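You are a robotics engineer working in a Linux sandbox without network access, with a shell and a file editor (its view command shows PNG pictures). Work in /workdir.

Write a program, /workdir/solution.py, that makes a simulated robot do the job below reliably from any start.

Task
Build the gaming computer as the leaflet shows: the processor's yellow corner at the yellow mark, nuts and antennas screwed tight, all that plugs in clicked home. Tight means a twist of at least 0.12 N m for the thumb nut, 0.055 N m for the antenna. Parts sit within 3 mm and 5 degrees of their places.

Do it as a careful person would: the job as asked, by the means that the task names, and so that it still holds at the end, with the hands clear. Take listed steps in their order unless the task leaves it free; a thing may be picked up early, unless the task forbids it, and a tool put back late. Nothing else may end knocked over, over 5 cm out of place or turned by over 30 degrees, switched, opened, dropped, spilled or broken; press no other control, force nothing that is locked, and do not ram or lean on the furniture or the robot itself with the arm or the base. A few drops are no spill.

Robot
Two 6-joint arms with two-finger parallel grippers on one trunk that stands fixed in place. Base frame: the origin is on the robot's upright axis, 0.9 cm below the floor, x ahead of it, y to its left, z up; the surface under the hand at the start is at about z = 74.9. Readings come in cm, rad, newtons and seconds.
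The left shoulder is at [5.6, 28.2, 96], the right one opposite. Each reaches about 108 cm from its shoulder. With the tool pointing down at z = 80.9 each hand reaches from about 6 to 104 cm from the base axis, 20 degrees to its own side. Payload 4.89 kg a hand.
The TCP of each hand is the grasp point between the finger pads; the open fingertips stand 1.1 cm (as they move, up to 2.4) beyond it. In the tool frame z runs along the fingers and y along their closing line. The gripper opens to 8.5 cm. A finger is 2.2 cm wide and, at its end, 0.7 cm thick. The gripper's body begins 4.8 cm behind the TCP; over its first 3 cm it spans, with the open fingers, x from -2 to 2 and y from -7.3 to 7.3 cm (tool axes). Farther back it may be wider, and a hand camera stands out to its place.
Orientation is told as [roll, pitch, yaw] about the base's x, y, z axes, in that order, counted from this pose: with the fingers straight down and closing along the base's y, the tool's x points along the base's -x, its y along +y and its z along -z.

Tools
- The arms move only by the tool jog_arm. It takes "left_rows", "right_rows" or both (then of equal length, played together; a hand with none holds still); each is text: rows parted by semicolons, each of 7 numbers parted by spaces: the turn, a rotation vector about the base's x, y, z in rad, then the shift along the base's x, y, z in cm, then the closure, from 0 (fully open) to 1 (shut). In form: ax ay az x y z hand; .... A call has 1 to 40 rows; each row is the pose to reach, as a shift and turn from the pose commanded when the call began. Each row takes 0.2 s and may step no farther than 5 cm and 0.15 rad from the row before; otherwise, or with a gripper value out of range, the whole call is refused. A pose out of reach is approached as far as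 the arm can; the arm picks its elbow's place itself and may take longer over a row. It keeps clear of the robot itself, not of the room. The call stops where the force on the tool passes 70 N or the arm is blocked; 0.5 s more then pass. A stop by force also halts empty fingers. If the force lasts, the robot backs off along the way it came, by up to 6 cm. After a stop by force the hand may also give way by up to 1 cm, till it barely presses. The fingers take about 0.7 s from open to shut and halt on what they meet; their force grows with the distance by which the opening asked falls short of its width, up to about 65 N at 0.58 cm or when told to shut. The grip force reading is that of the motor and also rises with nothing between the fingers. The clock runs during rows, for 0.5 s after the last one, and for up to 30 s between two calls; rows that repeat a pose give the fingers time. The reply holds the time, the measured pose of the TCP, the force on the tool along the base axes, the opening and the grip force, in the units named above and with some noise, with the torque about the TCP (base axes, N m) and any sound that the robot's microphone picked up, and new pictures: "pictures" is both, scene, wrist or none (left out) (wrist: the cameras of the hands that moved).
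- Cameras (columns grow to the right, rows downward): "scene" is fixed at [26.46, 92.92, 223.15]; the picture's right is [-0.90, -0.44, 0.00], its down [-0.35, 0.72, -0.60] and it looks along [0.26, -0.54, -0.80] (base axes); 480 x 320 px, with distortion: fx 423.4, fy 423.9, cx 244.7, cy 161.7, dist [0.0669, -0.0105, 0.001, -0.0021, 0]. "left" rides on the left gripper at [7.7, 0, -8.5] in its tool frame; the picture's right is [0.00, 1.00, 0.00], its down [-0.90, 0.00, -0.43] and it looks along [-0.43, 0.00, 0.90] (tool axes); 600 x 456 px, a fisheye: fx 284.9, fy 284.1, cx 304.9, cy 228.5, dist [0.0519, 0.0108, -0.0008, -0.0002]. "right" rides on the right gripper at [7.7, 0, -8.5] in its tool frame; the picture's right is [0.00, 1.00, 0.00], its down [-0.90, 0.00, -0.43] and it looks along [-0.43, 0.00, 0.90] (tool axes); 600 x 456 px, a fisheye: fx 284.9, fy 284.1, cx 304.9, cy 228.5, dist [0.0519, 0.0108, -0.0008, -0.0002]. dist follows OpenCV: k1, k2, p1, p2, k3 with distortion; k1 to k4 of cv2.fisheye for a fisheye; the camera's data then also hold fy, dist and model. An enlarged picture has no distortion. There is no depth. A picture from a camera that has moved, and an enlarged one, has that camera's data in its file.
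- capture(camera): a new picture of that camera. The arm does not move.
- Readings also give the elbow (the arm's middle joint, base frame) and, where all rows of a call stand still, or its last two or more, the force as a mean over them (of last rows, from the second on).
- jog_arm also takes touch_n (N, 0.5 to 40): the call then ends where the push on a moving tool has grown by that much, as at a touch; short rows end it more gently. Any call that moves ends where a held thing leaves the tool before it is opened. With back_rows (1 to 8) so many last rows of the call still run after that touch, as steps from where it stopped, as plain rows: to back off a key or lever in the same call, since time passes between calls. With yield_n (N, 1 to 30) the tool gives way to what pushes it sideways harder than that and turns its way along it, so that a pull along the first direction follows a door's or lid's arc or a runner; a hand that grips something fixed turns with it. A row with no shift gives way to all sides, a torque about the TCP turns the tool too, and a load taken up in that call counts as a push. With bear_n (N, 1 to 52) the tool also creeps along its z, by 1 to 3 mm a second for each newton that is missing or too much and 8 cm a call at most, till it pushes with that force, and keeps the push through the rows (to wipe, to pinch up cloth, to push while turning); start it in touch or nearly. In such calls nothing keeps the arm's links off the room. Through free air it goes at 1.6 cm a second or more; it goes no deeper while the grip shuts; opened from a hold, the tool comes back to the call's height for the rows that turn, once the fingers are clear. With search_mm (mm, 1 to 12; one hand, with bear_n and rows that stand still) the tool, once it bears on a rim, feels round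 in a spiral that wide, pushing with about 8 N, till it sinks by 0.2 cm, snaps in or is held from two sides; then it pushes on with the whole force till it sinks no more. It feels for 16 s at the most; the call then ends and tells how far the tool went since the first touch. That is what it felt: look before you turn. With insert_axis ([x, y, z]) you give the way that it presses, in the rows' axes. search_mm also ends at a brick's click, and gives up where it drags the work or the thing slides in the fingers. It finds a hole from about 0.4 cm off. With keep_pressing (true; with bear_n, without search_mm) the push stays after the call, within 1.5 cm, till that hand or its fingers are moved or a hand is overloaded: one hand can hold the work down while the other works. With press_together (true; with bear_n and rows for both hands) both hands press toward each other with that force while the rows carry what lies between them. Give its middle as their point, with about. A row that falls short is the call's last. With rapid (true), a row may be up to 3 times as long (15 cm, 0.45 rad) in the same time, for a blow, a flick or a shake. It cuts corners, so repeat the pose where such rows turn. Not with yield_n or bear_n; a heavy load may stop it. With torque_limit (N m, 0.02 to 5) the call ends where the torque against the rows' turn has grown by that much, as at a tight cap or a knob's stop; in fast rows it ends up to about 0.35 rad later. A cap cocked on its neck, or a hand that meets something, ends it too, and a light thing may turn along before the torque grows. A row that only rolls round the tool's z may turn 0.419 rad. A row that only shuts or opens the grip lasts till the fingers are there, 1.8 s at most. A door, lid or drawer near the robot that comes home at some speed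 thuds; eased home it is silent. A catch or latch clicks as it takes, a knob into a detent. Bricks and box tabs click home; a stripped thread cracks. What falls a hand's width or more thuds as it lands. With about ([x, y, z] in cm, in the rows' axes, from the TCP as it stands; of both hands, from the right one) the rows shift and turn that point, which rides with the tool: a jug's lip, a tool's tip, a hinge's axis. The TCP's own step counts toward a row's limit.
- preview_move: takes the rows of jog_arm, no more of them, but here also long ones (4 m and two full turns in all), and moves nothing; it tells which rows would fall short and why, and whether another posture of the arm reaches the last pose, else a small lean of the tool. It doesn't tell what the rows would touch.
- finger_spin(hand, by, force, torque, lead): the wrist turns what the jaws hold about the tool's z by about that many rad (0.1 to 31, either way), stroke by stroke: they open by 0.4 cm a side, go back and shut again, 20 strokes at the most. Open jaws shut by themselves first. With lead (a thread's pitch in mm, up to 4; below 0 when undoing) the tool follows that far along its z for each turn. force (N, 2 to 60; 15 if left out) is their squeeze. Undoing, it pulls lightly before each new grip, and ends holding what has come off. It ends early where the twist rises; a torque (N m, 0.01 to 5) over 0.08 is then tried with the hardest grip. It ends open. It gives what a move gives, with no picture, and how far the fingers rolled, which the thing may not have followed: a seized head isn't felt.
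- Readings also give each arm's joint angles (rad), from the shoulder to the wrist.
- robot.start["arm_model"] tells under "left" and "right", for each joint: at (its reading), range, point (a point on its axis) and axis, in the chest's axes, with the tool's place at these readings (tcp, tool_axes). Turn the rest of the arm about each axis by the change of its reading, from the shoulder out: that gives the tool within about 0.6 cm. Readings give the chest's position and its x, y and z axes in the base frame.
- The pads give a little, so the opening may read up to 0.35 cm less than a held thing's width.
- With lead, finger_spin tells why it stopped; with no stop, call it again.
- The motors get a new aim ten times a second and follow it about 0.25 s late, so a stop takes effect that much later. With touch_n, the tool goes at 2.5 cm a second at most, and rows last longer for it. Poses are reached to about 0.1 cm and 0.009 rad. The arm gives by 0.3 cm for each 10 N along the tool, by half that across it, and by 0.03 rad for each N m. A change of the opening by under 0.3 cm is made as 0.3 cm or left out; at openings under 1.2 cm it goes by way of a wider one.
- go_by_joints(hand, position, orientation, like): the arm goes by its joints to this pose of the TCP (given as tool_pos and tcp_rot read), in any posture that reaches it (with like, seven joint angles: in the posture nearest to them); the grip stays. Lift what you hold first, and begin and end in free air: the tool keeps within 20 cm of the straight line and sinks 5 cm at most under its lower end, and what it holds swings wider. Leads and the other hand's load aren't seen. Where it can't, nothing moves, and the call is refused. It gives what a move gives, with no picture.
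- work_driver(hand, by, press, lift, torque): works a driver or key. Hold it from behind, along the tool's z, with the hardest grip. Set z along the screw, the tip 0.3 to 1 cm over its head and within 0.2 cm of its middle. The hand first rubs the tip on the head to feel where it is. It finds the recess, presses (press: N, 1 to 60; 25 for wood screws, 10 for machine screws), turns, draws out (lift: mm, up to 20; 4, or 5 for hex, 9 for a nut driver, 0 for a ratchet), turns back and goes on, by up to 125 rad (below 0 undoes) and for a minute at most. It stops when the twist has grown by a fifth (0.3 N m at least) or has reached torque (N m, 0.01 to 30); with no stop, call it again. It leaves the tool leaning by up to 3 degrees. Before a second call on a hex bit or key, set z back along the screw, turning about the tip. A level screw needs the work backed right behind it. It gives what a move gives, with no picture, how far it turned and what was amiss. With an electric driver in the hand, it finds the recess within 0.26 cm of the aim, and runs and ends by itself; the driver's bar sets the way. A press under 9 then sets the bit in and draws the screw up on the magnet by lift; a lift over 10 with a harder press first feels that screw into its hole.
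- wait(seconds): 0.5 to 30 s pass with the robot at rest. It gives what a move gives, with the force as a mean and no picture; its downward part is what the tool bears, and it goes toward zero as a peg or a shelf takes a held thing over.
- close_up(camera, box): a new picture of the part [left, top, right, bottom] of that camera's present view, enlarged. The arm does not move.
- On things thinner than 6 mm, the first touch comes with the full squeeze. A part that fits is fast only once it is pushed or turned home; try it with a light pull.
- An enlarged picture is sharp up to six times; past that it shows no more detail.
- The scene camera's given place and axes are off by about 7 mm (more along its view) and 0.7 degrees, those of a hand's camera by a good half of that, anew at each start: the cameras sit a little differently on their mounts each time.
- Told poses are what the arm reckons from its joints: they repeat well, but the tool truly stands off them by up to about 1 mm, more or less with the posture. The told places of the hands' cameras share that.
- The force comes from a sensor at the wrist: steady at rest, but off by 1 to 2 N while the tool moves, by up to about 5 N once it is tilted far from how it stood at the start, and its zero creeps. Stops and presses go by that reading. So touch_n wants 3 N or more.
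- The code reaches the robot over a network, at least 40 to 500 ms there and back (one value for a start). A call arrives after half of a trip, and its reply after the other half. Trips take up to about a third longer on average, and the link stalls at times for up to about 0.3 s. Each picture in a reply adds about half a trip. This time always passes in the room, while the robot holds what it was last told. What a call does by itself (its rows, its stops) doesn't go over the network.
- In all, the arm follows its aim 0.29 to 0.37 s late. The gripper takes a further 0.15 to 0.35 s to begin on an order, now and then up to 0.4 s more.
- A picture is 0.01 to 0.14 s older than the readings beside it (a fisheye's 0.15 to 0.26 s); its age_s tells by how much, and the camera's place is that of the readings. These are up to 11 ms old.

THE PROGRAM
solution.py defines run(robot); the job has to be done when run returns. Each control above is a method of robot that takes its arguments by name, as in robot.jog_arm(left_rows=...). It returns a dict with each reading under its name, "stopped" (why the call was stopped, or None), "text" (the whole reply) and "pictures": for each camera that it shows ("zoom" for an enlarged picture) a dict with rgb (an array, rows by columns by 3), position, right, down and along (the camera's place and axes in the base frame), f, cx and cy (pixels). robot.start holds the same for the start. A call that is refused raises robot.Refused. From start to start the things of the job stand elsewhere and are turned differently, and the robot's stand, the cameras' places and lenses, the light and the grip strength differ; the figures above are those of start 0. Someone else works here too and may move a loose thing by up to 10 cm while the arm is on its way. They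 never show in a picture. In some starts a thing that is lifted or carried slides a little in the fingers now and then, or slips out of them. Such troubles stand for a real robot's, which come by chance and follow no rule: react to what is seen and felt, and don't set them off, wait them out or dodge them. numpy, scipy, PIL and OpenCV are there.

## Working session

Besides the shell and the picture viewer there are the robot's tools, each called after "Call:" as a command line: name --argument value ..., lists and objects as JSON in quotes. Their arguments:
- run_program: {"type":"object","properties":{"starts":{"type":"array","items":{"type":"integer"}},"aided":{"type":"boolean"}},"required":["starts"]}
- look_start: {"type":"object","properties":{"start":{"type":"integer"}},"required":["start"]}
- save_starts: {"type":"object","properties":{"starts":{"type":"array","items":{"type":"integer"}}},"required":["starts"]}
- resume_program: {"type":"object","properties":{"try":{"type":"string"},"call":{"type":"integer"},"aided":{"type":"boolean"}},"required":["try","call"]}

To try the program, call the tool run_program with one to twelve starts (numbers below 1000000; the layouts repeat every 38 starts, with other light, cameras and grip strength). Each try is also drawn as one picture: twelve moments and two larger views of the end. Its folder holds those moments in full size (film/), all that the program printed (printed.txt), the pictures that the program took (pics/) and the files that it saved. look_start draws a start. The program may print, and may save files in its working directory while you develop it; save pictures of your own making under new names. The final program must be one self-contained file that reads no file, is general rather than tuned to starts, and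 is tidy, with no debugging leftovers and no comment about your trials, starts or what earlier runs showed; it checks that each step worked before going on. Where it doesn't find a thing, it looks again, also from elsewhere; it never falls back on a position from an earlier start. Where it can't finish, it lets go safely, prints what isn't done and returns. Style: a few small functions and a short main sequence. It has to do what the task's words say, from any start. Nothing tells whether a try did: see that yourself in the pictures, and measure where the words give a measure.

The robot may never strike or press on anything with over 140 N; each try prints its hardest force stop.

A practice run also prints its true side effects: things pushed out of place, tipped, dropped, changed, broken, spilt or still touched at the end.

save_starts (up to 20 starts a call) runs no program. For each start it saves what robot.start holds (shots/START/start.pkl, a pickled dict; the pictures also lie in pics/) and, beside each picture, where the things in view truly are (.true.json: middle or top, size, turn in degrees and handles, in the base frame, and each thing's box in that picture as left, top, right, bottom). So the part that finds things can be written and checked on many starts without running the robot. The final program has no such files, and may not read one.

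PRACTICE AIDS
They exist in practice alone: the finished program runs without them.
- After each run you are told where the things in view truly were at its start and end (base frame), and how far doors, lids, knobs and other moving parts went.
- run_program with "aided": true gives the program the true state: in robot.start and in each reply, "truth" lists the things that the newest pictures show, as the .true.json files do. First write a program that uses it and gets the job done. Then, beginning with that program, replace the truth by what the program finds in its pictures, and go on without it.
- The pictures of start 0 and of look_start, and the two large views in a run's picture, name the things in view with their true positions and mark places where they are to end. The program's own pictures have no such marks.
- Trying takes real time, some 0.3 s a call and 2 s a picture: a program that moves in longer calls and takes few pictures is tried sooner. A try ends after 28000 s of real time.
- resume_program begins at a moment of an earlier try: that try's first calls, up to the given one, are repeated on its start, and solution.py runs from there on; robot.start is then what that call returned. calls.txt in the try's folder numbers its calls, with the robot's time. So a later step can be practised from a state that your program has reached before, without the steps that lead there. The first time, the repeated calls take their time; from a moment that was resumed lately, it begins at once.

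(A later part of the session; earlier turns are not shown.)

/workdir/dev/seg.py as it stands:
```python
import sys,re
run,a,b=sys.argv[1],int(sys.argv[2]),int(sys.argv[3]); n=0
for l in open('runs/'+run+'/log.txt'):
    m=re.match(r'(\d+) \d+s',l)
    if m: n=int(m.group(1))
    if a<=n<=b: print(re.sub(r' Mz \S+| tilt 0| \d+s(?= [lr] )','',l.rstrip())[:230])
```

```bash
cd /workdir && cat src/i_moves.py src/j_skills.py src/k_main.py
```

```text
# ---------------------------------------------------------------------------------------------------- planning

@dataclass
class Move:
    """What an arm does next with a part: the grip that it takes, if any, a skill and where that leads."""
    cost: float
    arm: Arm
    grip: Grips
    skill: callable
    goal: tuple


def first_grips(bench, part, arm, grips):
    """The grips by which an arm can take a part where it is, or the one by which it holds it."""
    if part.holder in bench.arms:
        return replace(arm.grip, cost=np.float64(0))[None] if part.holder is arm else grips[:0]
    turns = part.turns if part.kind.torque else part.turns[:1]
    costs = grip_costs(arm, grips, part.pose @ turns, bench.obstacles(part))
    return cheapest(replace(grips, tool=turns[costs.argmin(0)] @ grips.tool), costs)


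def seat_costs(bench, part, arm, grips):
    """What the grips cost at the seat, for each turn in which the part fits; the leaflet's turn is preferred."""
    seats = pose(0.2 * Z) @ bench.frame.pose @ part.seat @ part.turns
    costs = grip_costs(arm, grips, seats, bench.obstacles(part)) + np.where(grips.mounts, 0, np.inf)
    costs[1:] += 0 if part.kind.torque else 3
    return costs


def mountings(bench, part, starts):
    for arm, grips in starts.items():
        costs = seat_costs(bench, part, arm, grips)
        if np.isfinite(costs).any():
            turn, grip = np.unravel_index(costs.argmin(), costs.shape)
            yield Move(costs.min(), arm, grips[grip], mount, (part.turns[turn],))


def free_places(bench, part):
    """Poses in which a part could stand on the table or on the floor of a tray."""
    points = bench.scattered(2)
    points[:, 2] = bench.ground(points, part)
    points = points[points[:, 2] < bench.frame.pose[2, 3] + 0.6]
    places = pose(points) @ yawed(RANDOM.uniform(-np.pi, np.pi, len(points)))
    x, y, _ = part.size / 2 + 1
    return places[clearance(carry(places, box(-x, x, -y, y, 0.2, 12)[None]), bench.obstacles(part), 0.2) > 0.1][:150]


def relays(bench, part, starts, ends):
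    """Setting a part down on its foot where it can be taken anew for mounting."""
    foot = part.shape.solids[part.shape.solids[:, 0, 2].argmin()]
    places = free_places(bench, part)
    if len(places) and 2 * norm(foot[1:3]).min() > 0.12 * part.size[2]:
        obstacles = bench.obstacles(part)
        onward = np.hstack([grip_costs(arm, grips.some(60), places, obstacles) for arm, grips in ends.items()])
        for arm, grips in starts.items():
            grips = grips.some(60)
            costs = grip_costs(arm, grips, places, obstacles) + onward.min(1, initial=np.inf)[:, None] + 3
            if np.isfinite(costs).any():
                place, grip = np.unravel_index(costs.argmin(), costs.shape)
                yield Move(costs.min(), arm, grips[grip], set_down, (places[place],))


def passing_costs(givers, takers):
    """What it costs to pass a part from each giver's grip to each taker's; infinite where the hands would meet."""
    def swept(grips):
        return np.concatenate([carry(grips.tool @ pose(-back * Z), grips.hands()[:, 4:]) for back in (0, 5)], 1)

    if not len(givers) or not len(takers):
        return np.full((1, len(givers)), np.inf)
    hands = swept(givers)
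    room = np.array([clearance(hands, hand, 3) for hand in swept(takers)])
    return np.where(room > 0.7, takers.cost[:, None] + givers.cost + 4 + 0.7 * (3 - room) ** 2, np.inf)


def meeting(bench, part, giver, given, taken):
    """A pose of the part over the table at which both hands can hold it with ease; None if there is none."""
    arms, count = (giver, bench.other(giver)), 8000
    points = RANDOM.uniform([62, -20, 14], [86, 20, 28], (count, 3)) + bench.frame.pose[2, 3] * Z
    places = pose(points, Rotation.random(count, RANDOM).as_rotvec()) @ pose(-part.middle)
    strain = 0.02 * points[:, 2] + 0.2 * np.maximum(7 - bench.inland(points), 0)
    for arm, grip in zip(arms, (given, taken)):
        strain += (arm.posture(places @ grip.tool)[:, 3:] - [0.6, 0, 0]) ** 2 @ [1, 1.5, 0.08]
        strain[arm.spare(places @ grip.tool) < 5] = np.inf
    places = places[np.argsort(strain)[:min(np.isfinite(strain).sum(), 80)]]
    for place in places:
        a, b = (arm.solids(place @ grip.tool @ pose([0 * Z, -7 * Z]), gripper(grip.width + SLACK))
                for arm, grip in zip(arms, (given, taken)))
        links = np.minimum(clearance(a[:, -5:], b[0], 4), clearance(b[:, -5:], a[0], 4))
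        if links.min() >= 4 and clearance(np.concatenate([a, b]), bench.obstacles(part), 3).min() >= 3:
            return place
    return None


def handovers(bench, part, starts, ends):
    """Passing a part to the other hand, which mounts it or passes it back."""
    takers = {arm: grips.some(40) for arm, grips in ends.items()}
    for _ in range(3):
        for arm, grips in starts.items():
            givers, taken = grips.some(60), takers[bench.other(arm)]
            costs = passing_costs(givers, taken)
            for index in np.argsort(costs, axis=None)[:min(np.isfinite(costs).sum(), 4)]:
                taker, giver = np.unravel_index(index, costs.shape)
                place = meeting(bench, part, arm, givers[giver], taken[taker])
                if place is not None:
                    yield Move(costs[taker, giver], arm, givers[giver], hand_over, (taken[taker], place))
                    break
        between = grips_of(part).some(120)
        takers = {arm: cheapest(between, passing_costs(between, takers[bench.other(arm)].some(12))).some(30)
                  for arm in bench.arms}


def slides(part, place):
    """How a part that rests at a place would slide under pushes at its rim: its poses, and the fingertips' points."""
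    middle, points = apply(place, part.middle), corners(carry(place, part.shape.solids))
    outline = points[ConvexHull(points[:, :2]).vertices]
    outline[:, 2] = middle[2] = max(middle[2] + 0.1, points[:, 2].max() - 2)
    spread_squared, shares = dot(outline - middle, outline - middle).max() * 0.9, np.linspace(0, 1, 7)[:, None]
    for start, end in zip(outline, np.roll(outline, -1, 0)):
        inward, length = unit(np.cross(Z, end - start)), norm(end - start)
        contacts = np.linspace(0.8, length - 0.8, int(length / 3) + 2) if length > 2.5 else ()
        for along, slant, distance in itertools.product(contacts, (-0.3, 0, 0.3), (1, 2.2, 3.5)):
            contact, force = start + along * unit(end - start), apply(yawed(slant), inward)
            rate = np.cross(contact - middle, force)[2] / spread_squared + 1e-6
            motion = about(middle + np.cross(Z, force) / rate, shares * np.r_[0 * Z, rate * distance * Z])
            tips = carry(motion, np.array([[contact - 0.8 * inward]]))[:, 0, 0]
            yield motion @ place, np.vstack([contact - 2.2 * inward, tips])


def reach_left(arms, grips, places):
    """How much reach the best of the grips leaves at each place."""
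    tools = (places[:, None] @ grips.tool).reshape(-1, 4, 4)
    return np.max([arm.spare(pose(3 * Z) @ tools).reshape(len(places), -1).max(1) for arm in arms], 0)


def pushing(bench, part, places, tips):
    """The move that pushes a part through these poses; None if there is no room or reach for it."""
    obstacles = bench.obstacles(part)
    room = clearance(carry(places[::3], part.shape.solids), obstacles[1:], 0.4)
    if room[1:].min() < min(room[0], 0.2) - 0.15 or bench.inland(apply(places[-1], part.middle), 30) < 2:
        return None
    for arm in bench.arms:
        grips = pokes()[(arm.spare(pose(tips[0] + 3 * Z) @ pokes().tool) > 0)]
        grips = cheapest(grips, grip_costs(arm, grips, pose(tips[-1:]), obstacles))
        beside = np.concatenate([obstacles, carry(places[0], part.shape.solids)])
        grips = cheapest(grips, grip_costs(arm, grips, pose(tips[:1]), beside))
        grips = cheapest(grips, grip_costs(arm, grips, pose(tips[4:5]), obstacles))
        if len(grips):
            return Move(0, arm, None, push, (pose(tips) @ grips.tool[grips.cost.argmin()], places[-1]))
    return None


def swivels(bench, part, place):
    """Grips on a part that rests at a place which come askew, with wide open jaws."""
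    grips = grips_of(part)[from_above(place @ grips_of(part).tool)]
    obstacles = np.concatenate([bench.obstacles(part), carry(place, part.shape.solids)])
    for arm, angle in itertools.product(bench.arms, (0, 0.15, -0.15, 0.3, -0.3, 0.42, -0.42)):
        places = about((place @ grips.tool)[:, :3, 3], np.r_[0 * Z, angle * Z]) @ place
        wide = replace(grips, tool=places @ grips.tool, width=np.minimum(grips.width + 9 * abs(angle), WIDEST - 0.2))
        costs = grip_costs(arm, wide, np.eye(4)[None], obstacles)[0]
        if np.isfinite(costs).any():
            yield Move(costs.min(), arm, None, swivel, (grips[costs.argmin()], places[costs.argmin()]))


def pushes(bench, part):
    """The first of a few pushes along the table after which a hand can take the part."""
    grips = grips_of(part)[from_above(part.pose @ grips_of(part).tool)]
    steep = grips[(part.pose @ grips.tool)[:, 2, 2] > -0.75].some(150)
    beam = [(part.pose, None)]
    for _ in range(6):
        tries = [(places, tips, first) for place, first in beam for places, tips in slides(part, place)]
        if not tries or not len(steep):
            return
        gains, beam = reach_left(bench.arms, steep, np.array([places[-1] for places, _, _ in tries])), []
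        for places, tips, first in (tries[index] for index in np.argsort(-gains)):
            if len(beam) < 10 and all(np.dot(gap(places[-1], other), (1, 7)) > 1.5 for other, _ in beam):
                move = pushing(bench, part, places, tips)
                if move:
                    beam.append((places[-1], first or move))
        for place, first in beam:
            if any(swivels(bench, part, place)):
                yield first
                return


def next_move(bench, part):
    """The first move of the cheapest way to bring a part into its seat."""
    grips = grips_of(part)
    mounting = grips[grips.mounts]
    moves = list(mountings(bench, part, {arm: first_grips(bench, part, arm, mounting) for arm in bench.arms}))
    if not any(move.cost < 7 for move in moves):
        starts = {arm: first_grips(bench, part, arm, grips) for arm in bench.arms}
        ends = {arm: cheapest(mounting, seat_costs(bench, part, arm, mounting)) for arm in bench.arms}
        moves += [*relays(bench, part, starts, ends)]
        if not any(move.cost < 9 for move in moves):
            moves += [*handovers(bench, part, starts, ends)]
        if not moves and part.holder not in bench.arms and sum(map(len, starts.values())) < 40:
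            moves = [*swivels(bench, part, part.pose)] or [*pushes(bench, part)]
    if not moves:
        raise Trouble("no way to take it to its seat was found")
    return min(moves, key=lambda move: move.cost)


# ------------------------------------------------------------------------------------------------------ skills

def hover(bench, arm, tool):
    """Goes to where the hand and its load are clear of all that may stand under a pose."""
    bench.park(bench.other(arm))
    low = corners(carry(tool @ arm.hold, arm.load.shape.solids) if arm.load else carry(tool, gripper(arm.opening)))
    bench.travel(arm, arm.above(tool, max(bench.frame.pose[2, 3] + 12 - low[:, 2].min(), 7)))


def approach(bench, arm, part, grip):
    """Looks at a part twice on the way to just above a grip."""
    arm.opening = grip.width + SLACK
    hover(bench, arm, part.pose @ grip.tool)
    tilt = 0.002 if part.holder else 0.02
    far = bench.look(arm, corners(part.solids), 2)
    watch(bench, [far], part, [0.2, 0.2, 0.03, tilt, tilt, 0.02])
    tool = part.pose @ grip.tool
    up = unit(Z - tool[:3, 1] * tool[2, 1])
    depth = corners(part.solids)[:, 2].max() - corners(carry(tool, gripper(arm.opening)[:4]))[:, 2].min()
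    bench.travel(arm, arm.above(pose(depth * up) @ tool, 2))
    near = bench.look(arm, corners(part.solids))
    watch(bench, [near], part, [0.06, 0.06, 0.04, tilt, tilt, 0.01])
    if part.kind is PROCESSOR:
        check_corner([far, near], part)
    arm.line(pose((depth + 0.4) * up) @ part.pose @ grip.tool)


def enter(arm, part, grip):
    """Goes from just outside a grip into it; where the bite is small, until the fingertips touch."""
    goal, shallow = part.pose @ grip.tool, grip.bite < 0.5
    arm.line(goal @ pose(0.2 * shallow * Z), step=0.1 if shallow else 0.4, touch_n=4)
    if gap(arm.tool, goal)[0] > 0.3:
        raise Trouble("the fingers met something on the way to it")


def close_on(arm, part, grip):
    enter(arm, part, grip)
    arm.jaws(grip.width - 0.25 if grip.bite < 0.5 else 0)
    if not arm.holds(grip):
        arm.jaws(grip.width + SLACK)
        raise Trouble("the jaws did not get it")
    part.holder, arm.load, arm.grip, arm.hold = arm, part, grip, inv(arm.tool) @ part.pose
    arm.hold[1, 3] -= apply(arm.hold, grip.tool[:3, 3])[1]


def lift(arm, part, grip):
    try:
        close_on(arm, part, grip)
    finally:
        arm.shift(3 * Z, step=0.6)


def set_down(bench, arm, part, place):
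    hover(bench, arm, place @ inv(arm.hold))
    watch_load(bench, arm)
    bench.travel(arm, pose(Z) @ place @ inv(arm.hold))
    arm.shift(-1.3 * Z, step=0.1, touch_n=4)
    if (part.pose - place)[2, 3] > 0.35:
        arm.shift(2 * Z)
        raise Trouble("something lies where it was to be set down")
    arm.let_go(None)
    arm.shift(3 * Z, step=0.8)


def lay_down(bench, arm):
    """Lowers the held part onto the freest spot, however it lies in the fingers, and lets go."""
    points = bench.scattered(6)
    tools = pose(points + 20 * Z) @ DOWN
    room = clearance(carry(pose(points), box(-1, 1, -1, 1, 0, 12)[None]), bench.obstacles(arm.load, *bench.trays)[1:], 15)
    bench.park(bench.other(arm))
    bench.travel(arm, tools[(room * (arm.spare(tools) > 0)).argmax()])
    arm.shift(-20 * Z, step=0.6, touch_n=4)
    arm.let_go(None)
    arm.shift(8 * Z, step=0.8)


def hand_over(bench, giver, part, grip, place):
    taker = bench.other(giver)
    taker.opening = grip.width + SLACK
    bench.park(taker)
    bench.travel(giver, place @ inv(giver.hold))
    watch_load(bench, giver)
    bench.travel(taker, part.pose @ grip.tool @ pose(-7 * Z))
    watch(bench, [bench.look(taker, corners(part.solids))], part, [0.15, 0.15, 0.15, 0.01, 0.01, 0.01])
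    outside = part.pose @ grip.tool @ pose(-6 * Z)
    taker.line(outside)
    try:
        close_on(taker, part, grip)
    except Trouble:
        taker.line(outside)
        raise
    giver.let_go(taker)
    giver.line(giver.aim @ pose(-7 * Z), step=1)


def come_beside(bench, arm, part, tool):
    """Lowers the fingers beside a lying part; returns by how much that lies otherwise than was thought."""
    hover(bench, arm, tool)
    before = part.pose
    watch(bench, [bench.look(arm, corners(part.solids), 2)], part, [0.2, 0.2, 0, 0, 0, 0.02])
    change = part.pose @ inv(before)
    bench.travel(arm, arm.above(change @ tool, 3))
    if arm.line(change @ tool, step=0.4, touch_n=4):
        arm.line(arm.above(arm.aim, 3))
        raise Trouble("the fingers met something on the way to it")
    return change


def push(bench, arm, part, tools, place):
    arm.opening = 0
    tools = come_beside(bench, arm, part, tools[0]) @ tools
    blocked = arm.jog(tools[1:], touch_n=10)
    part.pose, part.holder, part.lost = part.pose if blocked else place, None, True
    arm.shift(0.6 * unit((tools[-2] - tools[-1])[:3, 3]))
    arm.line(arm.above(arm.aim, 4))


def swivel(bench, arm, part, grip, place):
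    """Shuts the wide open jaws askew on a lying part, which turns it into a grip."""
    arm.opening = WIDEST
    part.pose = come_beside(bench, arm, part, place @ grip.tool) @ place
    for opening in np.linspace(WIDEST, grip.width, 5)[1:]:
        arm.jaws(opening)
    lift(arm, part, grip)


def line_up(bench, arm, part, turn):
    """Brings the held part just over the mouth of its seat."""
    def over(height):
        return pose((part.kind.mouth + height) * Z) @ bench.frame.pose @ part.seat @ turn @ inv(arm.hold)

    hover(bench, arm, over(0))
    watch_frame(bench, arm, 0.25)
    seen = watch_load(bench, arm)
    bench.travel(arm, arm.above(over(0), 1.5))
    view = bench.look(arm, corners(part.solids), 2.5)
    watch_frame(bench, arm, 0.06, view)
    score, place = in_grip(bench, arm, view, part.pose, 0.05)
    if score < min(seen - 0.25, 0.4):
        raise Trouble("it has slid in the fingers")
    bench.move(part, place if score > 0.45 else part.pose)
    arm.line(over(0.8), rest=2)
    arm.aim = arm.tool
    arm.line(over(0.4))


def push_in(bench, arm, part):
    """Pushes the held part into its seat, and home if the grip bears that; tells whether it went in."""
    clicks, firm = arm.clicks, 22 if part.kind.clicks else 14
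    for force, options in ((8, {}), (8, {"circling": 0.15}), (firm, {}), (firm, {"search_mm": 3}), (firm, {})):
        arm.press(force, **options)
        if arm.clicks > clicks or bench.offset(part)[1] < part.kind.rests:
            break
    else:
        return False
    for harder in (22, 37, 52) if part.kind.clicks else ():
        if arm.clicks == clicks and force < harder < 1.3 * arm.squeeze and bench.offset(part)[1] > -0.15:
            arm.press(harder)
    return True


def mount(bench, arm, part, turn):
    """Puts the held part into its seat."""
    line_up(bench, arm, part, turn)
    clicks, kind = arm.clicks, part.kind
    went_in = push_in(bench, arm, part)
    arm.ease_off()
    if not went_in:
        arm.shift(2.5 * Z, step=0.6)
        half_turn = np.r_[0, 0, 0, kind.mistaken] * np.pi
        bench.move(part, part.pose @ about(part.middle, half_turn * part.strayed))
        raise Trouble("it does not go into its seat")
    arm.let_go(bench.frame)
    part.pose, part.fast = bench.frame.pose @ part.seat @ turn, kind.clicks and arm.clicks > clicks
    inspect(bench, arm, part)


def inspect(bench, arm, part):
    """Lifts the hand off a part and sees whether that is in its seat."""
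    depth = corners(part.solids)[:, 2].max() - corners(arm.body[:4])[:, 2].min()
    arm.shift((max(depth, 0) + 0.6) * Z, step=0.8)
    arm.line(arm.above(arm.aim, 1.5))
    view = bench.look(arm, corners(part.solids), 3)
    watch_frame(bench, arm, 0.2, view)
    seat = part.pose
    watch(bench, [view], part, [0.08, 0.08, 0.2, 0.025, 0.025, 0.015])
    if not bench.seated(part):
        raise Trouble("it does not sit right")
    part.pose = seat
    if not part.kind.clicks and not part.kind.torque:
        part.fast = True


def press_home(bench, part):
    """Presses on a part in its seat with the shut fingertips; unless it clicks, it is left to be mounted anew."""
    def top():
        return bench.frame.pose @ part.seat @ pose(part.size[2] * Z)

    costs = {arm: grip_costs(arm, pokes(), top()[None], bench.obstacles(part))[0] for arm in bench.arms}
    arm = min(costs, key=lambda each: costs[each].min())
    if np.isinf(costs[arm].min()):
        raise Trouble("no finger reaches its top")
    tool, clicks, arm.opening = pokes().tool[costs[arm].argmin()], arm.clicks, 0
    hover(bench, arm, top() @ tool)
    watch_frame(bench, arm, 0.2)
    bench.travel(arm, pose(Z) @ top() @ tool)
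    for force in (20, 36, 52, 52):
        if arm.clicks == clicks:
            arm.press(force)
    arm.ease_off()
    part.fast = arm.clicks > clicks
    inspect(bench, arm, part)
    if not part.fast:
        part.holder = None


def widest_sweep(bench, part):
    """The arm, the first grip and the angle of the best clockwise stroke about a part on its stud."""
    grips, options = grips_of(part)[grips_of(part).mounts], []
    for arm in bench.arms:
        costs = worst = grip_costs(arm, grips, part.pose @ part.turns, bench.obstacles(part))
        for steps in range(1, 14):
            worst = np.maximum(worst, np.roll(costs, steps, 0))
            turn, grip = np.unravel_index(worst.argmin(), worst.shape)
            first = replace(grips[grip], tool=part.turns[turn] @ grips.tool[grip])
            options.append((worst.min() + 25 / steps, arm, first, steps * 2 * np.pi / len(part.turns)))
    cost, *sweep = min(options, key=lambda option: option[0])
    if np.isinf(cost):
        raise Trouble("no hand has the room to turn it")
    return sweep


def stroke(arm, part, grip, tools, squeeze):
    """Turns a part through one stroke and goes back with open jaws; returns the twist with which it held."""
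    limit, axis = 1.6 * part.kind.torque + 0.07, part.pose[:3, 3]
    arm.jaws(grip.width - squeeze)
    if not arm.holds(grip):
        raise Trouble("the jaws did not get it")
    stopped = arm.jog(pose(-0.08 * Z) @ np.array([*tools[1:], tools[-1], tools[-1]]), torque_limit=limit)
    held, reached = arm.twist(axis), gap(tools, arm.tool)[1].argmin()
    arm.jaws(grip.width + SLACK)
    held -= arm.twist(axis)
    arm.jog([*tools[reached::-1], tools[0]])
    return limit if "torque" in str(stopped) else held


def screw_tight(bench, part):
    """Turns a part on its stud until it holds against two strokes in a row."""
    part.pose = pose(0.15 * Z) @ bench.frame.pose @ part.seat
    arm, grip, sweep = widest_sweep(bench, part)
    arm.opening, squeeze, twists, enough = grip.width + SLACK, 0.33, [0], 1.3 * part.kind.torque + 0.03
    hover(bench, arm, part.pose @ grip.tool)
    watch_frame(bench, arm, 0.25)
    bench.travel(arm, pose((grip.bite + 0.8) * Z) @ part.pose @ grip.tool)
    tools = part.pose @ yawed(np.linspace(0, -sweep, int(sweep / 0.12) + 2)) @ grip.tool
    try:
        enter(arm, part, grip)
        while min(twists[-2:]) < enough:
            if len(twists) * sweep > 90:
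                raise Trouble("it does not get tight")
            twists.append(stroke(arm, part, grip, tools, squeeze))
            slips = twists[-1] < enough and (max(twists) > 0.05 or len(twists) * sweep > 60)
            squeeze += 0.08 * slips
        part.fast = True
    finally:
        arm.opening = grip.width + SLACK
        inspect(bench, arm, part)


# --------------------------------------------------------------------------------------------------------- job

def advance(bench, part):
    """Takes a part one move nearer to being fast in its seat."""
    if bench.frame.lost:
        refind(bench, bench.frame)
    elif part.lost and part.holder in bench.arms:
        lay_down(bench, part.holder)
    elif part.lost:
        locate(bench, part)
    elif part.holder is bench.frame and part.kind.torque:
        screw_tight(bench, part)
    elif part.holder is bench.frame and part.kind.clicks:
        press_home(bench, part)
    else:
        move = next_move(bench, part)
        if move.grip is not None and part.holder is not move.arm:
            approach(bench, move.arm, part, move.grip)
            lift(move.arm, part, move.grip)
        move.skill(bench, move.arm, part, *move.goal)


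def install(bench, part):
    patience, fumbles = 70, 0
    while not part.fast:
        if patience < 0:
            raise Trouble(f"the {part.name} could not be mounted")
        try:
            advance(bench, part)
            patience -= 1
        except (Trouble, bench.robot.Refused) as trouble:
            print(f"Trying the {part.name} again: {trouble}")
            fumbles = fumbles + 1 if part.holder in bench.arms else 0
            part.lost = not 0 < fumbles < 5
            patience -= getattr(trouble, "cost", 4)


def clear_hands(bench):
    for arm in bench.arms:
        try:
            if arm.load:
                lay_down(bench, arm)
            bench.park(arm)
        except (Trouble, bench.robot.Refused) as trouble:
            print(f"Clearing the {arm.side} hand: {trouble}")


def run(robot):
    bench = Bench(robot)
    try:
        look_around(bench)
        for part in bench.parts:
            install(bench, part)
        print("The computer is built.")
    except (Trouble, robot.Refused) as trouble:
        mounted = [part.name for part in bench.parts if part.fast]
        print(f"Stopped: {trouble}. Not done:", ", ".join(step[0] for step in STEPS if step[0] not in mounted))
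    clear_hands(bench)
```

```bash
cd /workdir && cat dev/x_dbg.py dev/x_sub.py dev/x_cfg.py dev/loc.py dev/cases.py dev/brief.py dev/ed.py
```

```text
import pickle,re,time,types,traceback
np.set_printoptions(precision=2,suppress=True,linewidth=220)
CAP=2900; N=[0]; TRUTH=[]; CASES=[]
def log(*a):
    s=re.sub(r'\s+',' ',' '.join(map(str,a))).replace('[ ','[').replace(' ]',']')
    with open('log.txt','a') as f: print(re.sub(r'(?<![\d.])0\.(?=\d)','.',s),file=f)
def true_off(thing,place):
    c=apply(place,thing.middle); L=[t for t in TRUTH if thing.name.split()[-1] in t['name'] and 'centre' in t]
    if not L: return ''
    t=min(L,key=lambda t:norm(c-t['centre'])); return 'TRUE %s tilt %s'%((t['centre']-c).round(2),t.get('tilt'))
def overlay(bench,views,thing,place,tag):
  for i,v in enumerate(views):
    im=np.ascontiguousarray(v.rgb[...,::-1]); P=inv(v.pose)@place; blockers=np.concatenate([o.solids for o in bench.things if o is not thing])
    try:
        px,tn,*_=edge_rows(v,thing.shape,np.concatenate([blockers,v.blockers]),P,[P])
        for p,t in zip(px,tn): cv2.line(im,tuple(np.rint((p-2*t)*16).astype(int).tolist()),tuple(np.rint((p+2*t)*16).astype(int).tolist()),(255,0,255),1,8,4)
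    except Exception as e: pass
    cv2.imwrite('%s%04d%s_%s.jpg'%(tag,N[0],'abc'[i]*(len(views)>1),thing.name.split()[-1]),im)
def wrap(f):
    old=globals()[f.__name__[1:]]; globals()[f.__name__[1:]]=functools.wraps(old)(lambda *a,**k:f(old,*a,**k))
SC=[]
@wrap
def _placed(old,*a,**k):
    r=old(*a,**k); SC.append('%.2f'%r[1]); return r
@wrap
def _judged(old,*a,**k):
    r=old(*a,**k); SC[-1]+='/%.2f'%r[0]; return r
def record(bench,views,thing,sigma,axes,**k):
    with open('cases.pkl','ab') as f: pickle.dump(dict(n=N[0],views=[(v.n,v.pose,v.focal,v.middle,v.blockers.astype('f4')) for v in views],name=thing.name,poses=[t.pose for t in bench.things],k=bench.frame.scale,sigma=sigma,axes=axes,truth=[t for t in TRUTH if thing.name.split()[-1] in t['name']],**k),f)
def moved(thing,A,B): return apply(B,thing.middle)-apply(A,thing.middle),np.degrees(rotvec(B@inv(A))).round(1),true_off(thing,B)
@wrap
def _watch(old,bench,views,thing,sigma,*a,**k):
    T=thing.pose; SC.clear(); record(bench,views,thing,sigma,None,kind='watch')
    try: old(bench,views,thing,sigma,*a,**k)
    finally:
        log('watch',thing.name,*SC,*moved(thing,T,thing.pose))
        if thing.lost or thing is not bench.frame: overlay(bench,views[-1:],thing,thing.pose,'w')
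@wrap
def _in_grip(old,bench,arm,view,guess,doubt):
    SC.clear(); record(bench,[view],arm.load,doubt*np.array([1,.1,1,.05,.25,.05]),arm.pads,kind='grip',guess=guess); r=old(bench,arm,view,guess,doubt)
    log('in_grip',*SC,*moved(arm.load,guess,r[1])); overlay(bench,[view],arm.load,r[1],'w'); return r
SV=[]
@wrap
def _side_view(old,bench,arm):
    SV[:]=[old(bench,arm)]; record(bench,SV,arm.load,None,arm.pads,kind='side'); return SV[0]
@wrap
def _seen_from_aside(old,bench,arm):
    SC.clear(); SV.clear(); p=arm.load; P=p.pose
    try: P=old(bench,arm); return P
    finally: log('aside',*SC,*moved(p,p.pose,P)); overlay(bench,SV,p,P,'a')
@wrap
def _spot(old,bench,views,part,middle,radius):
    record(bench,views,part,None,None,kind='spot',middle=middle); return old(bench,views,part,middle,radius)
@wrap
def _sharpen(old,bench,views,part,guess):
    SC.clear(); record(bench,views,part,None,None,kind='sharpen',guess=guess); r=old(bench,views,part,guess); log('sharpen',*SC,apply(r[1],part.middle),'up',r[1][2,:3],true_off(part,r[1])); overlay(bench,views,part,r[1],'s'); return r
@wrap
def _adjust(old,b,*a):
    SC.clear(); old(b,*a); log('adjust',*SC,'k %.4f'%b.frame.scale,true_off(b.frame,b.frame.pose))
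@wrap
def _next_move(old,b,p):
    m=old(b,p); log('plan',m.arm.side,m.skill.__name__,'%.1f'%m.cost,'' if m.grip is None else 'z %s w %.2f'%(m.grip.tool[:3,2],m.grip.width)); return m
@wrap
def _stroke(old,arm,part,grip,tools,squeeze):
    r=old(arm,part,grip,tools,squeeze); log('stroke %.3f'%r,'sq %.2f'%squeeze,len(tools)); return r
_seated=Bench.seated
def seated(b,p): log('offset',np.array(b.offset(p)),p.fast); return _seated(b,p)
Bench.seated=seated
_jog=Arm.jog
def jog(a,tools,**k):
    r=_jog(a,tools,**k); e=(a.tool-tools[-1])[:3,3]
    with open('miss.txt','a') as f: print(N[0],a.side,int(bool(k)),int(bool(r)),*e.round(3),*rotvec(a.tool@inv(tools[-1])).round(4),file=f)
    if norm(e)>.13 and not r and 'bear_n' not in k: log('miss',e)
    return r
Arm.jog=jog
@wrap
def _advance(old,b,p):
    if not any(a.load for a in b.arms): snap(b)
    try: old(b,p)
    except (Trouble,b.robot.Refused) as e: log('TROUBLE',N[0],p.name,e); raise
@wrap
def _install(old,b,p):
    if not p.fast: log('=====',p.name,N[0]); old(b,p)
_look=Bench.look
def look(b,*a,**k):
    v=_look(b,*a,**k); v.n=N[0]; return v
Bench.look=look
_press=Arm.press
def press(a,*x,**k):
    _press(a,*x,**k)
    if a.load: log('height',np.array(B[0].offset(a.load)))
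Arm.press=press
class Spy:
    def __init__(s,r): s.r=r; s.start=r.start; s.Refused=r.Refused
    def __getattr__(s,n):
        def f(**k):
            r=getattr(s.r,n)(**k); N[0]+=1
            if r.get('clock',0)>CAP: raise RuntimeError('clock cap')
            if 'truth' in r: TRUTH[:]=r['truth'] if isinstance(r['truth'],list) else r['truth']['things']
            if n not in('close_up','preview_move'):
                sd=k.get('hand') or ('left' if 'left_rows' in k else 'right')
                ex={a[-11:]:b for a,b in r.items() if not re.match('left|right|chest|clock|text|pictures|truth|stopped',a)}
                st=(r['stopped'] or '').replace('the force on the tool changed by as much as was asked','touch').split('; the commanded')[0].replace('stopped in ','')
                log(N[0],'%.0fs'%r['clock'],sd[0],k.get(sd+'_rows','').count(';')+1,*['%s=%s'%x for x in k.items() if 'rows' not in x[0] and x[0] not in('hand','insert_axis')],np.array(r[sd+'_tool_pos']),'F',np.array(r[sd+'_force']),'Mz',r[sd+'_wrist_torque'][2],'w',r[sd+'_gripper_width'],r[sd+'_finger_force'],st[:250],ex or '',*[l for l in r['text'].split('\n') if not re.match('left|right|chest|clock|stopped|heard|the (left|right) tool went',l)])
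            return r
        return f
def snap(b):
    sp=b.robot; st=dict(start={k:v for k,v in sp.start.items() if k not in('truth','text','arm_model')},n=N[0],k=b.frame.scale,lens=[a.lens for a in b.arms],op=[a.opening for a in b.arms],aim=[a.aim for a in b.arms],poses=[t.pose for t in b.things],lk=b.things[1].scale,
       parts=[(p.fast,p.lost,p.strayed,b.things.index(p.holder) if p.holder in b.things else None) for p in b.parts])
    st['start']['pictures']={k:{a:(c.shape if a=='rgb' else c) for a,c in v.items()} for k,v in st['start']['pictures'].items()}
    with open('snaps.pkl','ab') as f: pickle.dump(st,f)
    log('snap',N[0])
B=[]
@wrap
def _look_around(old,b):
    B.append(b)
    if 'STATE' not in globals(): return old(b)
    st=STATE; k=st['k']; P=st['poses']
    b.things=[Thing('frame',FRAME,k,P[0]),Thing('leaflet',LEAFLET,st['lk'],P[1]),Thing('left tray',LEFT_TRAY,k,P[2]),Thing('right tray',RIGHT_TRAY,k,P[3])]; b.frame=b.things[0]; b.trays=b.things[2:]
    b.parts=[Part(n,kd,b.things[2+(sd=='right')],a,c) for n,kd,sd,a,c in STEPS]; b.things+=b.parts
    for p,T,(d,l,sy,h) in zip(b.parts,P[4:],st['parts']): p.pose,p.fast,p.lost,p.strayed,p.holder=T,d,l,sy,None if h is None else b.things[h]
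    for a,l,o,m in zip(b.arms,st['lens'],st['op'],st['aim']): a.lens,a.opening,a.aim,a.tool,a.width=l,o,m,m,o
@wrap
def _run(old,robot):
    sp=Spy(robot)
    if 'BLOB' in globals():
        import base64; st=globals()['STATE']=pickle.loads(base64.b64decode(BLOB)); sp.start=st['start']; N[0]=st['n']
        for v in sp.start['pictures'].values(): v['rgb']=np.zeros(v['rgb'],np.uint8)
    try: old(sp)
    except Exception: log('CRASH',traceback.format_exc()); print(traceback.format_exc()[-700:])
DR=np.random.default_rng(0); DROP=set(); SUB=set()
@wrap
def _look_around(old,b):
    global DR
    DR=np.random.default_rng(int(abs(sum(b.robot.start['left_tool_pos']))*100)); old(b)
    SUB.update(ALWAYS); 
    for group in DROPS: DROP.add(str(DR.choice(group)))
    SUB.update(DROP)
    if any('nut' in n or 'fan' in n for n in SUB): SUB.update(['cooler'])
    if 'cooler' in SUB: SUB.add('processor')
@wrap
def _install(old,b,p):
    if p.name not in SUB: return
    FINDS[0]=0
    try: old(b,p)
    except Trouble as e: log('TROUBLE',N[0],'GAVE UP'); clear_hands(b)
FINDS=[0]
@wrap
def _best_find(old,*a):
    FINDS[0]+=1
    if FINDS[0]>9: raise Trouble('too many looks',cost=100)
    return old(*a)
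_travel=Bench.travel
def travel(b,arm,goal):
    if arm.load and arm.load.name in DROP:
        DROP.remove(arm.load.name); tools=b.route(arm,goal); i=DR.integers(len(tools)); log('DROP at',i,len(tools))
        arm.jog(tools[:i+1]); arm.opening=arm.width+1; arm.jog([*tools[i:],goal,goal])
    _travel(b,arm,goal)
Bench.travel=travel
ALWAYS=['heat sink','first memory stick','second memory stick','graphics card','flash key']
DROPS=[['processor','cooler','first thumb nut','first fan']]
CAP=1900
# replays recorded sharpen calls (from the log) 
from cases import *
import lib,re
np.set_printoptions(precision=2)
SC=[]; _j=lib.judged
def j(*a,**k): r=_j(*a,**k); SC.append('%.2f'%r[0]); return r
lib.judged=j
def sharpens(run):
    n=0; name=None; S=list(items(run+'/snaps.pkl'))
    for l in open(run+'/log.txt'):
        m=re.match(r'(\d+) \d+s',l)
        if m: n=int(m.group(1))
        if l.startswith('====='): name=' '.join(l.split()[1:-1])
        if l.startswith('sharpen'):
            ns=[k for k in files(run) if k<=n+1][-2:]; st=[s for s in S if s['n']<=n][-1]; b=bench_at(st); v=[np.array(x.split(),float) for x in re.findall(r'\[(.*?)\]',l)]
            yield n,b,[p for p in b.parts if p.name==name][0],ns,v[0]+v[2] if len(v)>2 else v[0]
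if __name__=='__main__':
  for run in sys.argv[3:]:
    for n,b,p,ns,true in [x for x in sharpens(run) if sys.argv[1] in x[2].name][:int(sys.argv[2])]:
        V=[view_at(run,k) for k in ns]; SC.clear()
        for v in V: v.blockers=np.concatenate([v.blockers]+[o.solids for o in b.parts if norm(o.tint-p.tint)<.25 and o is not p])
        v=V[0]; d=v.pose[:3,:3]@np.r_[(300-v.middle)/v.focal,1]; mid=v.pose[:3,3]+d*(b.frame.pose[2,3]+2-v.pose[2,3])/d[2]
        s,P=sharpen(b,V,p,spot(b,V,p,mid,13)); print(run[-2:],n,p.name[-6:],*SC,'up',P[2,:3],'yaw %.0f'%np.degrees(np.arctan2(P[1,0],P[0,0])),'err %.2f'%norm(apply(P,p.middle)-true),'off %.0f'%norm(mid-true),flush=True)
import sys,os,glob,json,pickle,types
sys.path.insert(0,'/workdir/dev')
from lib import *
from blob import items
np.set_printoptions(precision=3,suppress=True,linewidth=200)
ARM=types.SimpleNamespace(lens=np.eye(4))
@functools.lru_cache(None)
def files(run):
    ns=[int(l.split()[0]) for l in open(run+'/calls.txt') if 'close_up' in l]; fs=sorted(glob.glob(run+'/pics/*zoom.png'),key=lambda f:int(f.split('/')[-1].split('_')[0]))
    return dict(zip(ns[::-1],fs[::-1])) if 'resum' in run else dict(zip(ns,fs))
def view_of(run,v):
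    n,P,f,m,bl=v; fs=[files(run)[n]]
    V=View(dict(rgb=np.ascontiguousarray(cv2.imread(fs[0])[...,::-1]),f=f,cx=m[0],cy=m[1],right=P[:3,0],down=P[:3,1],along=P[:3,2],position=P[:3,3]),ARM,bl.astype(float)); V.n=n; return V
def bench_at(c):
    b=Bench.__new__(Bench); k=c['k']; P=c['poses']; b.arms=[]
    b.things=[Thing('frame',FRAME,k,P[0]),Thing('leaflet',LEAFLET,1,P[1]),Thing('left tray',LEFT_TRAY,k,P[2]),Thing('right tray',RIGHT_TRAY,k,P[3])]; b.frame=b.things[0]; b.trays=b.things[2:]
    b.parts=[Part(n,kd,b.things[2+(sd=='right')],a,s) for n,kd,sd,a,s in STEPS]; b.things+=b.parts
    for p,T in zip(b.parts,P[4:]):
        p.pose=T
        if b.offset(p)[0]<.5 and b.offset(p)[1]<.7: p.holder=b.frame; p.fast=True
    return b
def cases(run,name=''):
    return [c for c in items(run+'/cases.pkl') if name in c['name']]

@functools.lru_cache(None)
def lens_of(run): return next(items(run+'/snaps.pkl'))['lens']
@functools.lru_cache(None)
def sides(run):
    S={}
    for l in open(run+'/log.txt'):
        w=l.split()
        if w[0].isdigit() and w[1].endswith('s'): S[int(w[0])]=w[2]
    return S
def view_at(run,n):
    j=json.load(open(files(run)[n][:-3]+'json')); S=sides(run); sd=S[max(k for k in S if k<n)]
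    return view_of(run,(n,camera_pose(j)@lens_of(run)[sd=='r'],j['f'],(j['cx'],j['cy']),carry(camera_pose(j)@inv(from_axes(Y,[-.9,0,-.43],[-.43,0,.9],[7.7,0,-8.5])),gripper(8.5))))

def snap_bench(run,n):
    st=[s for s in items(run+'/snaps.pkl') if s['n']<=n][-1]; b=bench_at(st)
    for v in st['start']['pictures'].values(): v['rgb']=np.zeros(v['rgb'],np.uint8)
    b.robot=types.SimpleNamespace(start=st['start']); b.arms=[Arm(b.robot,'left'),Arm(b.robot,'right')]
    for p,(d,l,sy,h) in zip(b.parts,st['parts']): p.fast,p.lost,p.strayed,p.holder=d,l,sy,None if h is None else b.things[h]
    for a,l,o,m in zip(b.arms,st['lens'],st['op'],st['aim']): a.lens,a.opening,a.aim,a.tool,a.width=l,o,m,m,o
    return b
import sys,re
# one line per part: plans, presses, offsets, troubles
for run in sys.argv[1:]:
    print('##',run); out=''; t=''
    for l in open(run+'/log.txt'):
        l=l.strip()
        if l.startswith('====='): print(out); w=l.split(); out=w[-2][:5]+' '+w[-1]+':'
        elif l.startswith('plan'): w=l.split(); z=re.search(r'z \[(.*?)\]',l); out+=' %s-%s'%(w[1][0].upper(),w[2][:5])+(z.group(1).split()[2] if z else '')
        elif l.startswith('aside'): w=l.split(); out+=' A('+w[1][-3:]+' '+w[2][-3:]+')'
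        elif l.startswith('sharpen'): out+=' S%d'%(100*max(float(x) for x in re.findall(r'/(-?[\d.]+)',l)))
        elif l.startswith('height'): out+=' h'+l.split()[2]
        elif l.startswith('offset'): out+=' o'+l[7:l.index(']')+1]
        elif l.startswith('stroke'): out+=' %d'%(100*float(l.split()[1]))
        elif re.match('TROUBLE|CRASH|CRACK',l): out+=' **'+(re.sub(r'(the )?(first |second )?(thumb nut|memory stick|graphics card|fan|antenna|heat sink|processor|cooler) ','',l)[8:44] if l[0]=='T' else l[-300:])+';'
        elif re.match(r'\d+ \d+s',l):
            t=l.split()[1]; m=re.search(r'bear_n=(\d+)',l)
            if m: out+=' p'+m.group(1)+'s'*('search' in l)
            m=re.search(r"heard': '(\w+)",l)
            if m: out+=' '+m.group(1).upper()
    print(out,t)
def sub(f,a,b):
    s=open(f).read(); assert a in s,(f,a); open(f,'w').write(s.replace(a,b))
```

```bash
cd /workdir && for r in runs/01[5-9]* runs/020*; do grep -B3 "slipped out" $r/log.txt 2>/dev/null | cut -c1-230 | sed "s/^/${r:5}: /" | grep -v "watch\|in_grip\|miss" ; done | head -70
```

```text
018_start19: 51 105s l 7 touch_n=4 [73.51 35.6 78.28] F [-.4 -.2 .5] Mz .02 w 5.82 .1 
018_start19: 52 108s l 2 [73.5 35.63 78.3] F [-.4 -.3 .4] Mz .01 w 5.15 37.8 
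018_start19: 53 110s l 7 [73.47 35.63 81.31] F [0. -.6 -.6] Mz -.01 w 4.06 .1 row 7 (left hand): the held thing left the tool 
018_start19: TROUBLE 53 cooler it slipped out of the fingers
019_start14: 196 601s l 5 touch_n=4 [68.2 63.78 79.27] F [.7 -.5 1.4] Mz .05 w 2.44 .1 
019_start14: 197 603s l 2 [68.19 63.78 79.27] F [.9 -.1 1.5] Mz .04 w 1.63 37.7 
019_start14: 198 605s l 7 [68.22 63.73 82.01] F [.3 .9 -.1] Mz .02 w .0 30.2 row 6 (left hand): the held thing left the tool 
019_start14: TROUBLE 198 second thumb nut it slipped out of the fingers
019_start22: 53 107s l 6 touch_n=4 [70.01 35.07 78.77] F [-.1 -.5 .4] Mz .0 w 6.0 .2 
019_start22: 54 109s l 2 [70.02 35.1 78.8] F [0. .2 .7] Mz .0 w 5.28 91.4 
019_start22: 55 111s l 7 [70.07 35.01 81.77] F [0. -.8 -.4] Mz -.02 w 4.23 .0 row 7 (left hand): the held thing left the tool 
019_start22: TROUBLE 55 cooler it slipped out of the fingers
019_start23: plan right mount .3 z [-0. .13 -.99] w .64
019_start23: 392 1095s l 25 [42.06 52.01 112.05] F [.5 -1.1 -.3] Mz .05 w 8.47 .1 
019_start23: 393 1102s r 30 [54.69 -1.96 94.09] F [.2 -.9 3.8] Mz -.17 w .0 42.2 row 30 (right hand): the held thing left the tool {'heard': 'thud'}
019_start23: TROUBLE 393 second memory stick it slipped out of the fingers
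019_start24: 80 171s l 2 [84.51 28.28 79.41] F [.5 -.1 .5] Mz .03 w 1.92 79.4 
019_start24: 81 173s l 7 [84.5 28.26 82.38] F [0. .6 -.5] Mz -.01 w 1.92 79.6 
019_start24: 82 175s l 15 [83.96 7.76 86.11] F [.1 1. -.5] Mz -.02 w .0 64.5 row 7 (left hand): the held thing left the tool 
019_start24: TROUBLE 82 first thumb nut it slipped out of the fingers
020_start0: 79 169s l 3 [79.66 27.59 87.34] F [-.1 -.2 -1.1] Mz -.01 w 1.8 64.8 
020_start0: 80 171s l 6 [81.38 14.88 92.33] F [-.4 0. -.4] Mz .0 w 2.76 .1 
020_start0: TROUBLE 80 first thumb nut it slipped out of the fingers
020_start17: DROP at 1 12
020_start17: 56 113s l 1 [71.53 29.43 80.67] F [.2 .2 -2.8] Mz -.01 w 5.16 76.3 
020_start17: 57 116s l 13 [89.6 6.68 88.77] F [.3 .3 -.5] Mz -.01 w 6.21 .0 
020_start17: TROUBLE 57 cooler it slipped out of the fingers
020_start18: 33 80s l 9 [70.79 15.48 90.64] F [-.4 0. -1.3] Mz .01 w 3.08 25.0 
020_start18: 34 82s l 5 [70.04 13.62 88.21] F [0. -.1 .3] Mz .0 w 4.1 .0 {'heard': 'thud'}
020_start18: TROUBLE 34 processor it slipped out of the fingers
020_start21: DROP at 25 29
020_start21: 33 85s l 25 [74.64 -10.52 91.52] F [.1 .7 -.2] Mz .02 w 2.76 17.6 
020_start21: 34 87s l 6 [73.3 -13.36 89.06] F [-.2 .7 .5] Mz .03 w 3.8 .2 {'heard': 'thud'}
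020_start21: TROUBLE 34 processor it slipped out of the fingers
020_start22: DROP at 2 7
020_start22: 79 144s l 2 [71.56 38.76 85.61] F [.1 0. -.4] Mz -.01 w 1.77 92.5 
020_start22: 80 146s l 7 [75.73 21.69 91.88] F [-.2 -.6 0.] Mz .0 w 2.79 .0 
020_start22: TROUBLE 80 first thumb nut it slipped out of the fingers
020_start23: DROP at 19 29
020_start23: 33 91s l 19 [76.22 11.68 90.01] F [-1.1 -.3 .1] Mz -.01 w 2.87 19.4 
020_start23: 34 94s l 12 [75.01 -5.02 89.46] F [-.6 .3 .6] Mz .02 w 3.92 .3 {'heard': 'thud'}
020_start23: TROUBLE 34 processor it slipped out of the fingers
020_start23: --
020_start23: 141 466s r 2 [82.14 -20.09 80.08] F [-1.5 .1 .6] Mz -.01 w .72 51.3 
020_start23: 142 468s r 7 [82.17 -20.08 83.08] F [-1.5 -.3 -.3] Mz .0 w .72 52.3 
020_start23: 143 474s r 28 [76.09 3.17 91.56] F [-1.5 -.3 .2] Mz .01 w .0 39.8 row 28 (right hand): the held thing left the tool {'heard': 'thud'}
020_start23: TROUBLE 143 first memory stick it slipped out of the fingers
020_start25: DROP at 9 28
020_start25: 33 83s l 9 [77.94 12.19 85.74] F [.6 1.1 .4] Mz .01 w 3.12 21.5 
020_start25: 34 88s l 21 [64.95 -22.96 88.41] F [.1 .6 .2] Mz .01 w 4.14 .0 
020_start25: TROUBLE 34 processor it slipped out of the fingers
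020_start5: DROP at 2 13
020_start5: 79 147s l 2 [88.5 26.32 80.3] F [-.4 -.2 -1.4] Mz .01 w 4.96 59.1 
020_start5: 80 151s l 13 [88.94 -3.59 88.97] F [-.4 0. .3] Mz .03 w 5.92 .1 
020_start5: TROUBLE 80 first fan it slipped out of the fingers
020_start7: DROP at 6 24
020_start7: 56 119s l 6 [70.31 43.08 84.86] F [-.9 .4 -2.8] Mz .0 w 5.51 47.3 
020_start7: 57 123s l 20 [77.54 11.93 88.84] F [-.9 -.4 0.] Mz .0 w 6.55 .0 
020_start7: TROUBLE 57 cooler it slipped out of the fingers
020_start9: DROP at 4 13
020_start9: 79 147s l 4 [78.07 25.69 85.07] F [-.8 .1 -.7] Mz -.02 w 1.72 40.0 
020_start9: 80 150s l 11 [70.64 1.85 91.08] F [-.8 -.1 -.4] Mz -.01 w 2.73 .1 
020_start9: TROUBLE 80 first thumb nut it slipped out of the fingers
```

```bash
cd /workdir && python dev/brief.py runs/020_start23 | cut -c1-1500; python dev/brief.py runs/019_start23 | grep -i "stick" | cut -c1-1200
```

```text
## runs/020_start23

proce 24: L-mount-1. THUD **34 it slipped out of the fingers; S77 S59 S100 S109 o[13.13 .19 2.91] L-push S93 S108 o[12.83 .26 2.91] L-hand_.79 R-mount-1. p8 h.04 p1 h.05 o[.02 .08 .01]
sink 105: L-mount-.99 p8 h.04 p8 h.03 p25 h.01 p25s h.05 p38 SNAP h-.1 p1 h-.1 o[.04 .06 .01]
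stick 311: R-mount-1. p8 h-.03 p25 h-.07 p38 SNAP h-.13 p1 h-.13 o[.06 .02 .01]
stick 339: R-mount-.99 **351 is not where it was; R-mount-.99 **355 is not where it was; R-mount-.99 **357 the frame is not where it was; R-mount-.99 **364 the frame is not where it was; R-mount-.99 **370 the frame is not where it was; R-mount-.99 **376 the frame is not where it was; R-mount-.99 **382 the frame is not where it was; R-mount-.99 **388 the frame is not where it was; R-mount-.99 THUD **393 it slipped out of the fingers; THUD S32 S23 S32 S32 S30 S40 S22 S49 S31 S42 S38 S36 S66 S50 S56 S40 S41 S32 S26 S30 S51 S54 S38 S37 S33 S36 S41 S38 **524 it is nowhere to be seen; 1741s
```

```bash
cd /workdir && python dev/seg.py 020_start23 176 196 | cut -c1-220; ls runs/020_start23/*.jpg | grep -i "[as]0.*stick" | head -30 | xargs -n1 basename | tr '\n' ' '
```

```text
177 l 20 [42.01 51.93 112.01] F [-.4 -.8 .4] w 8.47 .0
aside .46/.94 .38/.86 [0. 0. 0.] [-0. 0. 0.] TRUE [-.06 .06 -.08] tilt 1
in_grip .34/.48 [-.01 0. -.01] [-0. -.1 -0.] TRUE [-.04 .06 -.07] tilt 1
178 r 4 [76.11 3.12 83.5] F [-1.8 -.1 .2] w .67 51.7
watch frame .55/.89 [-0. -.03 -.01] [0. 0. 0.] TRUE [-.09 .06 -.3]
in_grip .38/.50 [0. -0. -.02] [-0. -.1 -.1] TRUE [-.07 .07 -.01] tilt 1
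181 r 3 [76.08 3.14 82.78] F [-1. -.4 .3] w .67 51.2
182 r 2 [76.18 3.02 82.49] F [-1.2 -.3 .4] w .67 51.5
183 r 6 bear_n=8 [76.17 3.05 82.] F [-2.8 -.7 7.8] w .67 51.2
height [.07 .5 .01]
184 r 24 bear_n=8 [76.18 3.1 82.] F [-2.8 -.5 9.3] w .67 51.3
height [.04 .5 .01]
185 r 6 bear_n=25 [76.2 3.09 82.] F [-6.4 -1.4 26.] w .67 51.3
height [.05 .5 .01]
186 r 6 bear_n=25 search_mm=3 [75.63 1.95 81.66] F [-.4 -2.1 7.3] w .67 51.6 {'first touch': [-.56, -1.15, -.32]}
height [1.37 .16 .06]
187 r 6 bear_n=38 [75.71 2.14 81.53] F [-7. -4.4 38.6] w .72 52.0
height [1.14 .03 .06]
188 r 6 bear_n=52 [75.71 2.14 81.5] F [-12.1 -4.9 52.1] w .67 51.3
height [1.13 0. .06]
189 r 6 bear_n=1.5 [75.6 2.06 81.57] F [-.5 -.2 3.6] w .67 51.5
height [1.29 .07 .06]
190 r 2 [75.45 2.08 81.48] F [-1.7 .1 .3] w 1.39 .0
miss [-.15 .02 -.09]
191 r 4 [75.43 2.08 83.65] F [-1.7 .1 .1] w 1.39 .1
miss [-.17 .02 -.1]
192 r 2 [75.47 2.07 85.16] F [-1.3 -.1 -.1] w 1.39 .1
miss [-.13 .01 -.09]
watch frame .55/.90 [.23 .01 .01] [0. 0. .1] TRUE [-.02 .06 -.31]
watch first memory stick .29/.43 .31/.49 [0. 0. 0.] [0. 0. -0.] TRUE [-.81 -1.7 -.41] tilt 44
TROUBLE 194 first memory stick the first memory stick is not where it was
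snap 194
195 r 26 [41.88 -51.97 111.86] F [-1.5 -.1 0.] w 1.39 .0
miss [-.12 .03 -.14]
196 l 26 [70.56 -9.93 106.83] F [.6 -1.1 .2] w 8.47 .0
a0177_stick.jpg s0149a_stick.jpg s0149b_stick.jpg s0154a_stick.jpg s0154b_stick.jpg s0158a_stick.jpg s0158b_stick.jpg s0162a_stick.jpg s0162b_stick.jpg s0201a_stick.jpg s0201b_stick.jpg s0205a_stick.jpg s0205b_stick.jpg 
```

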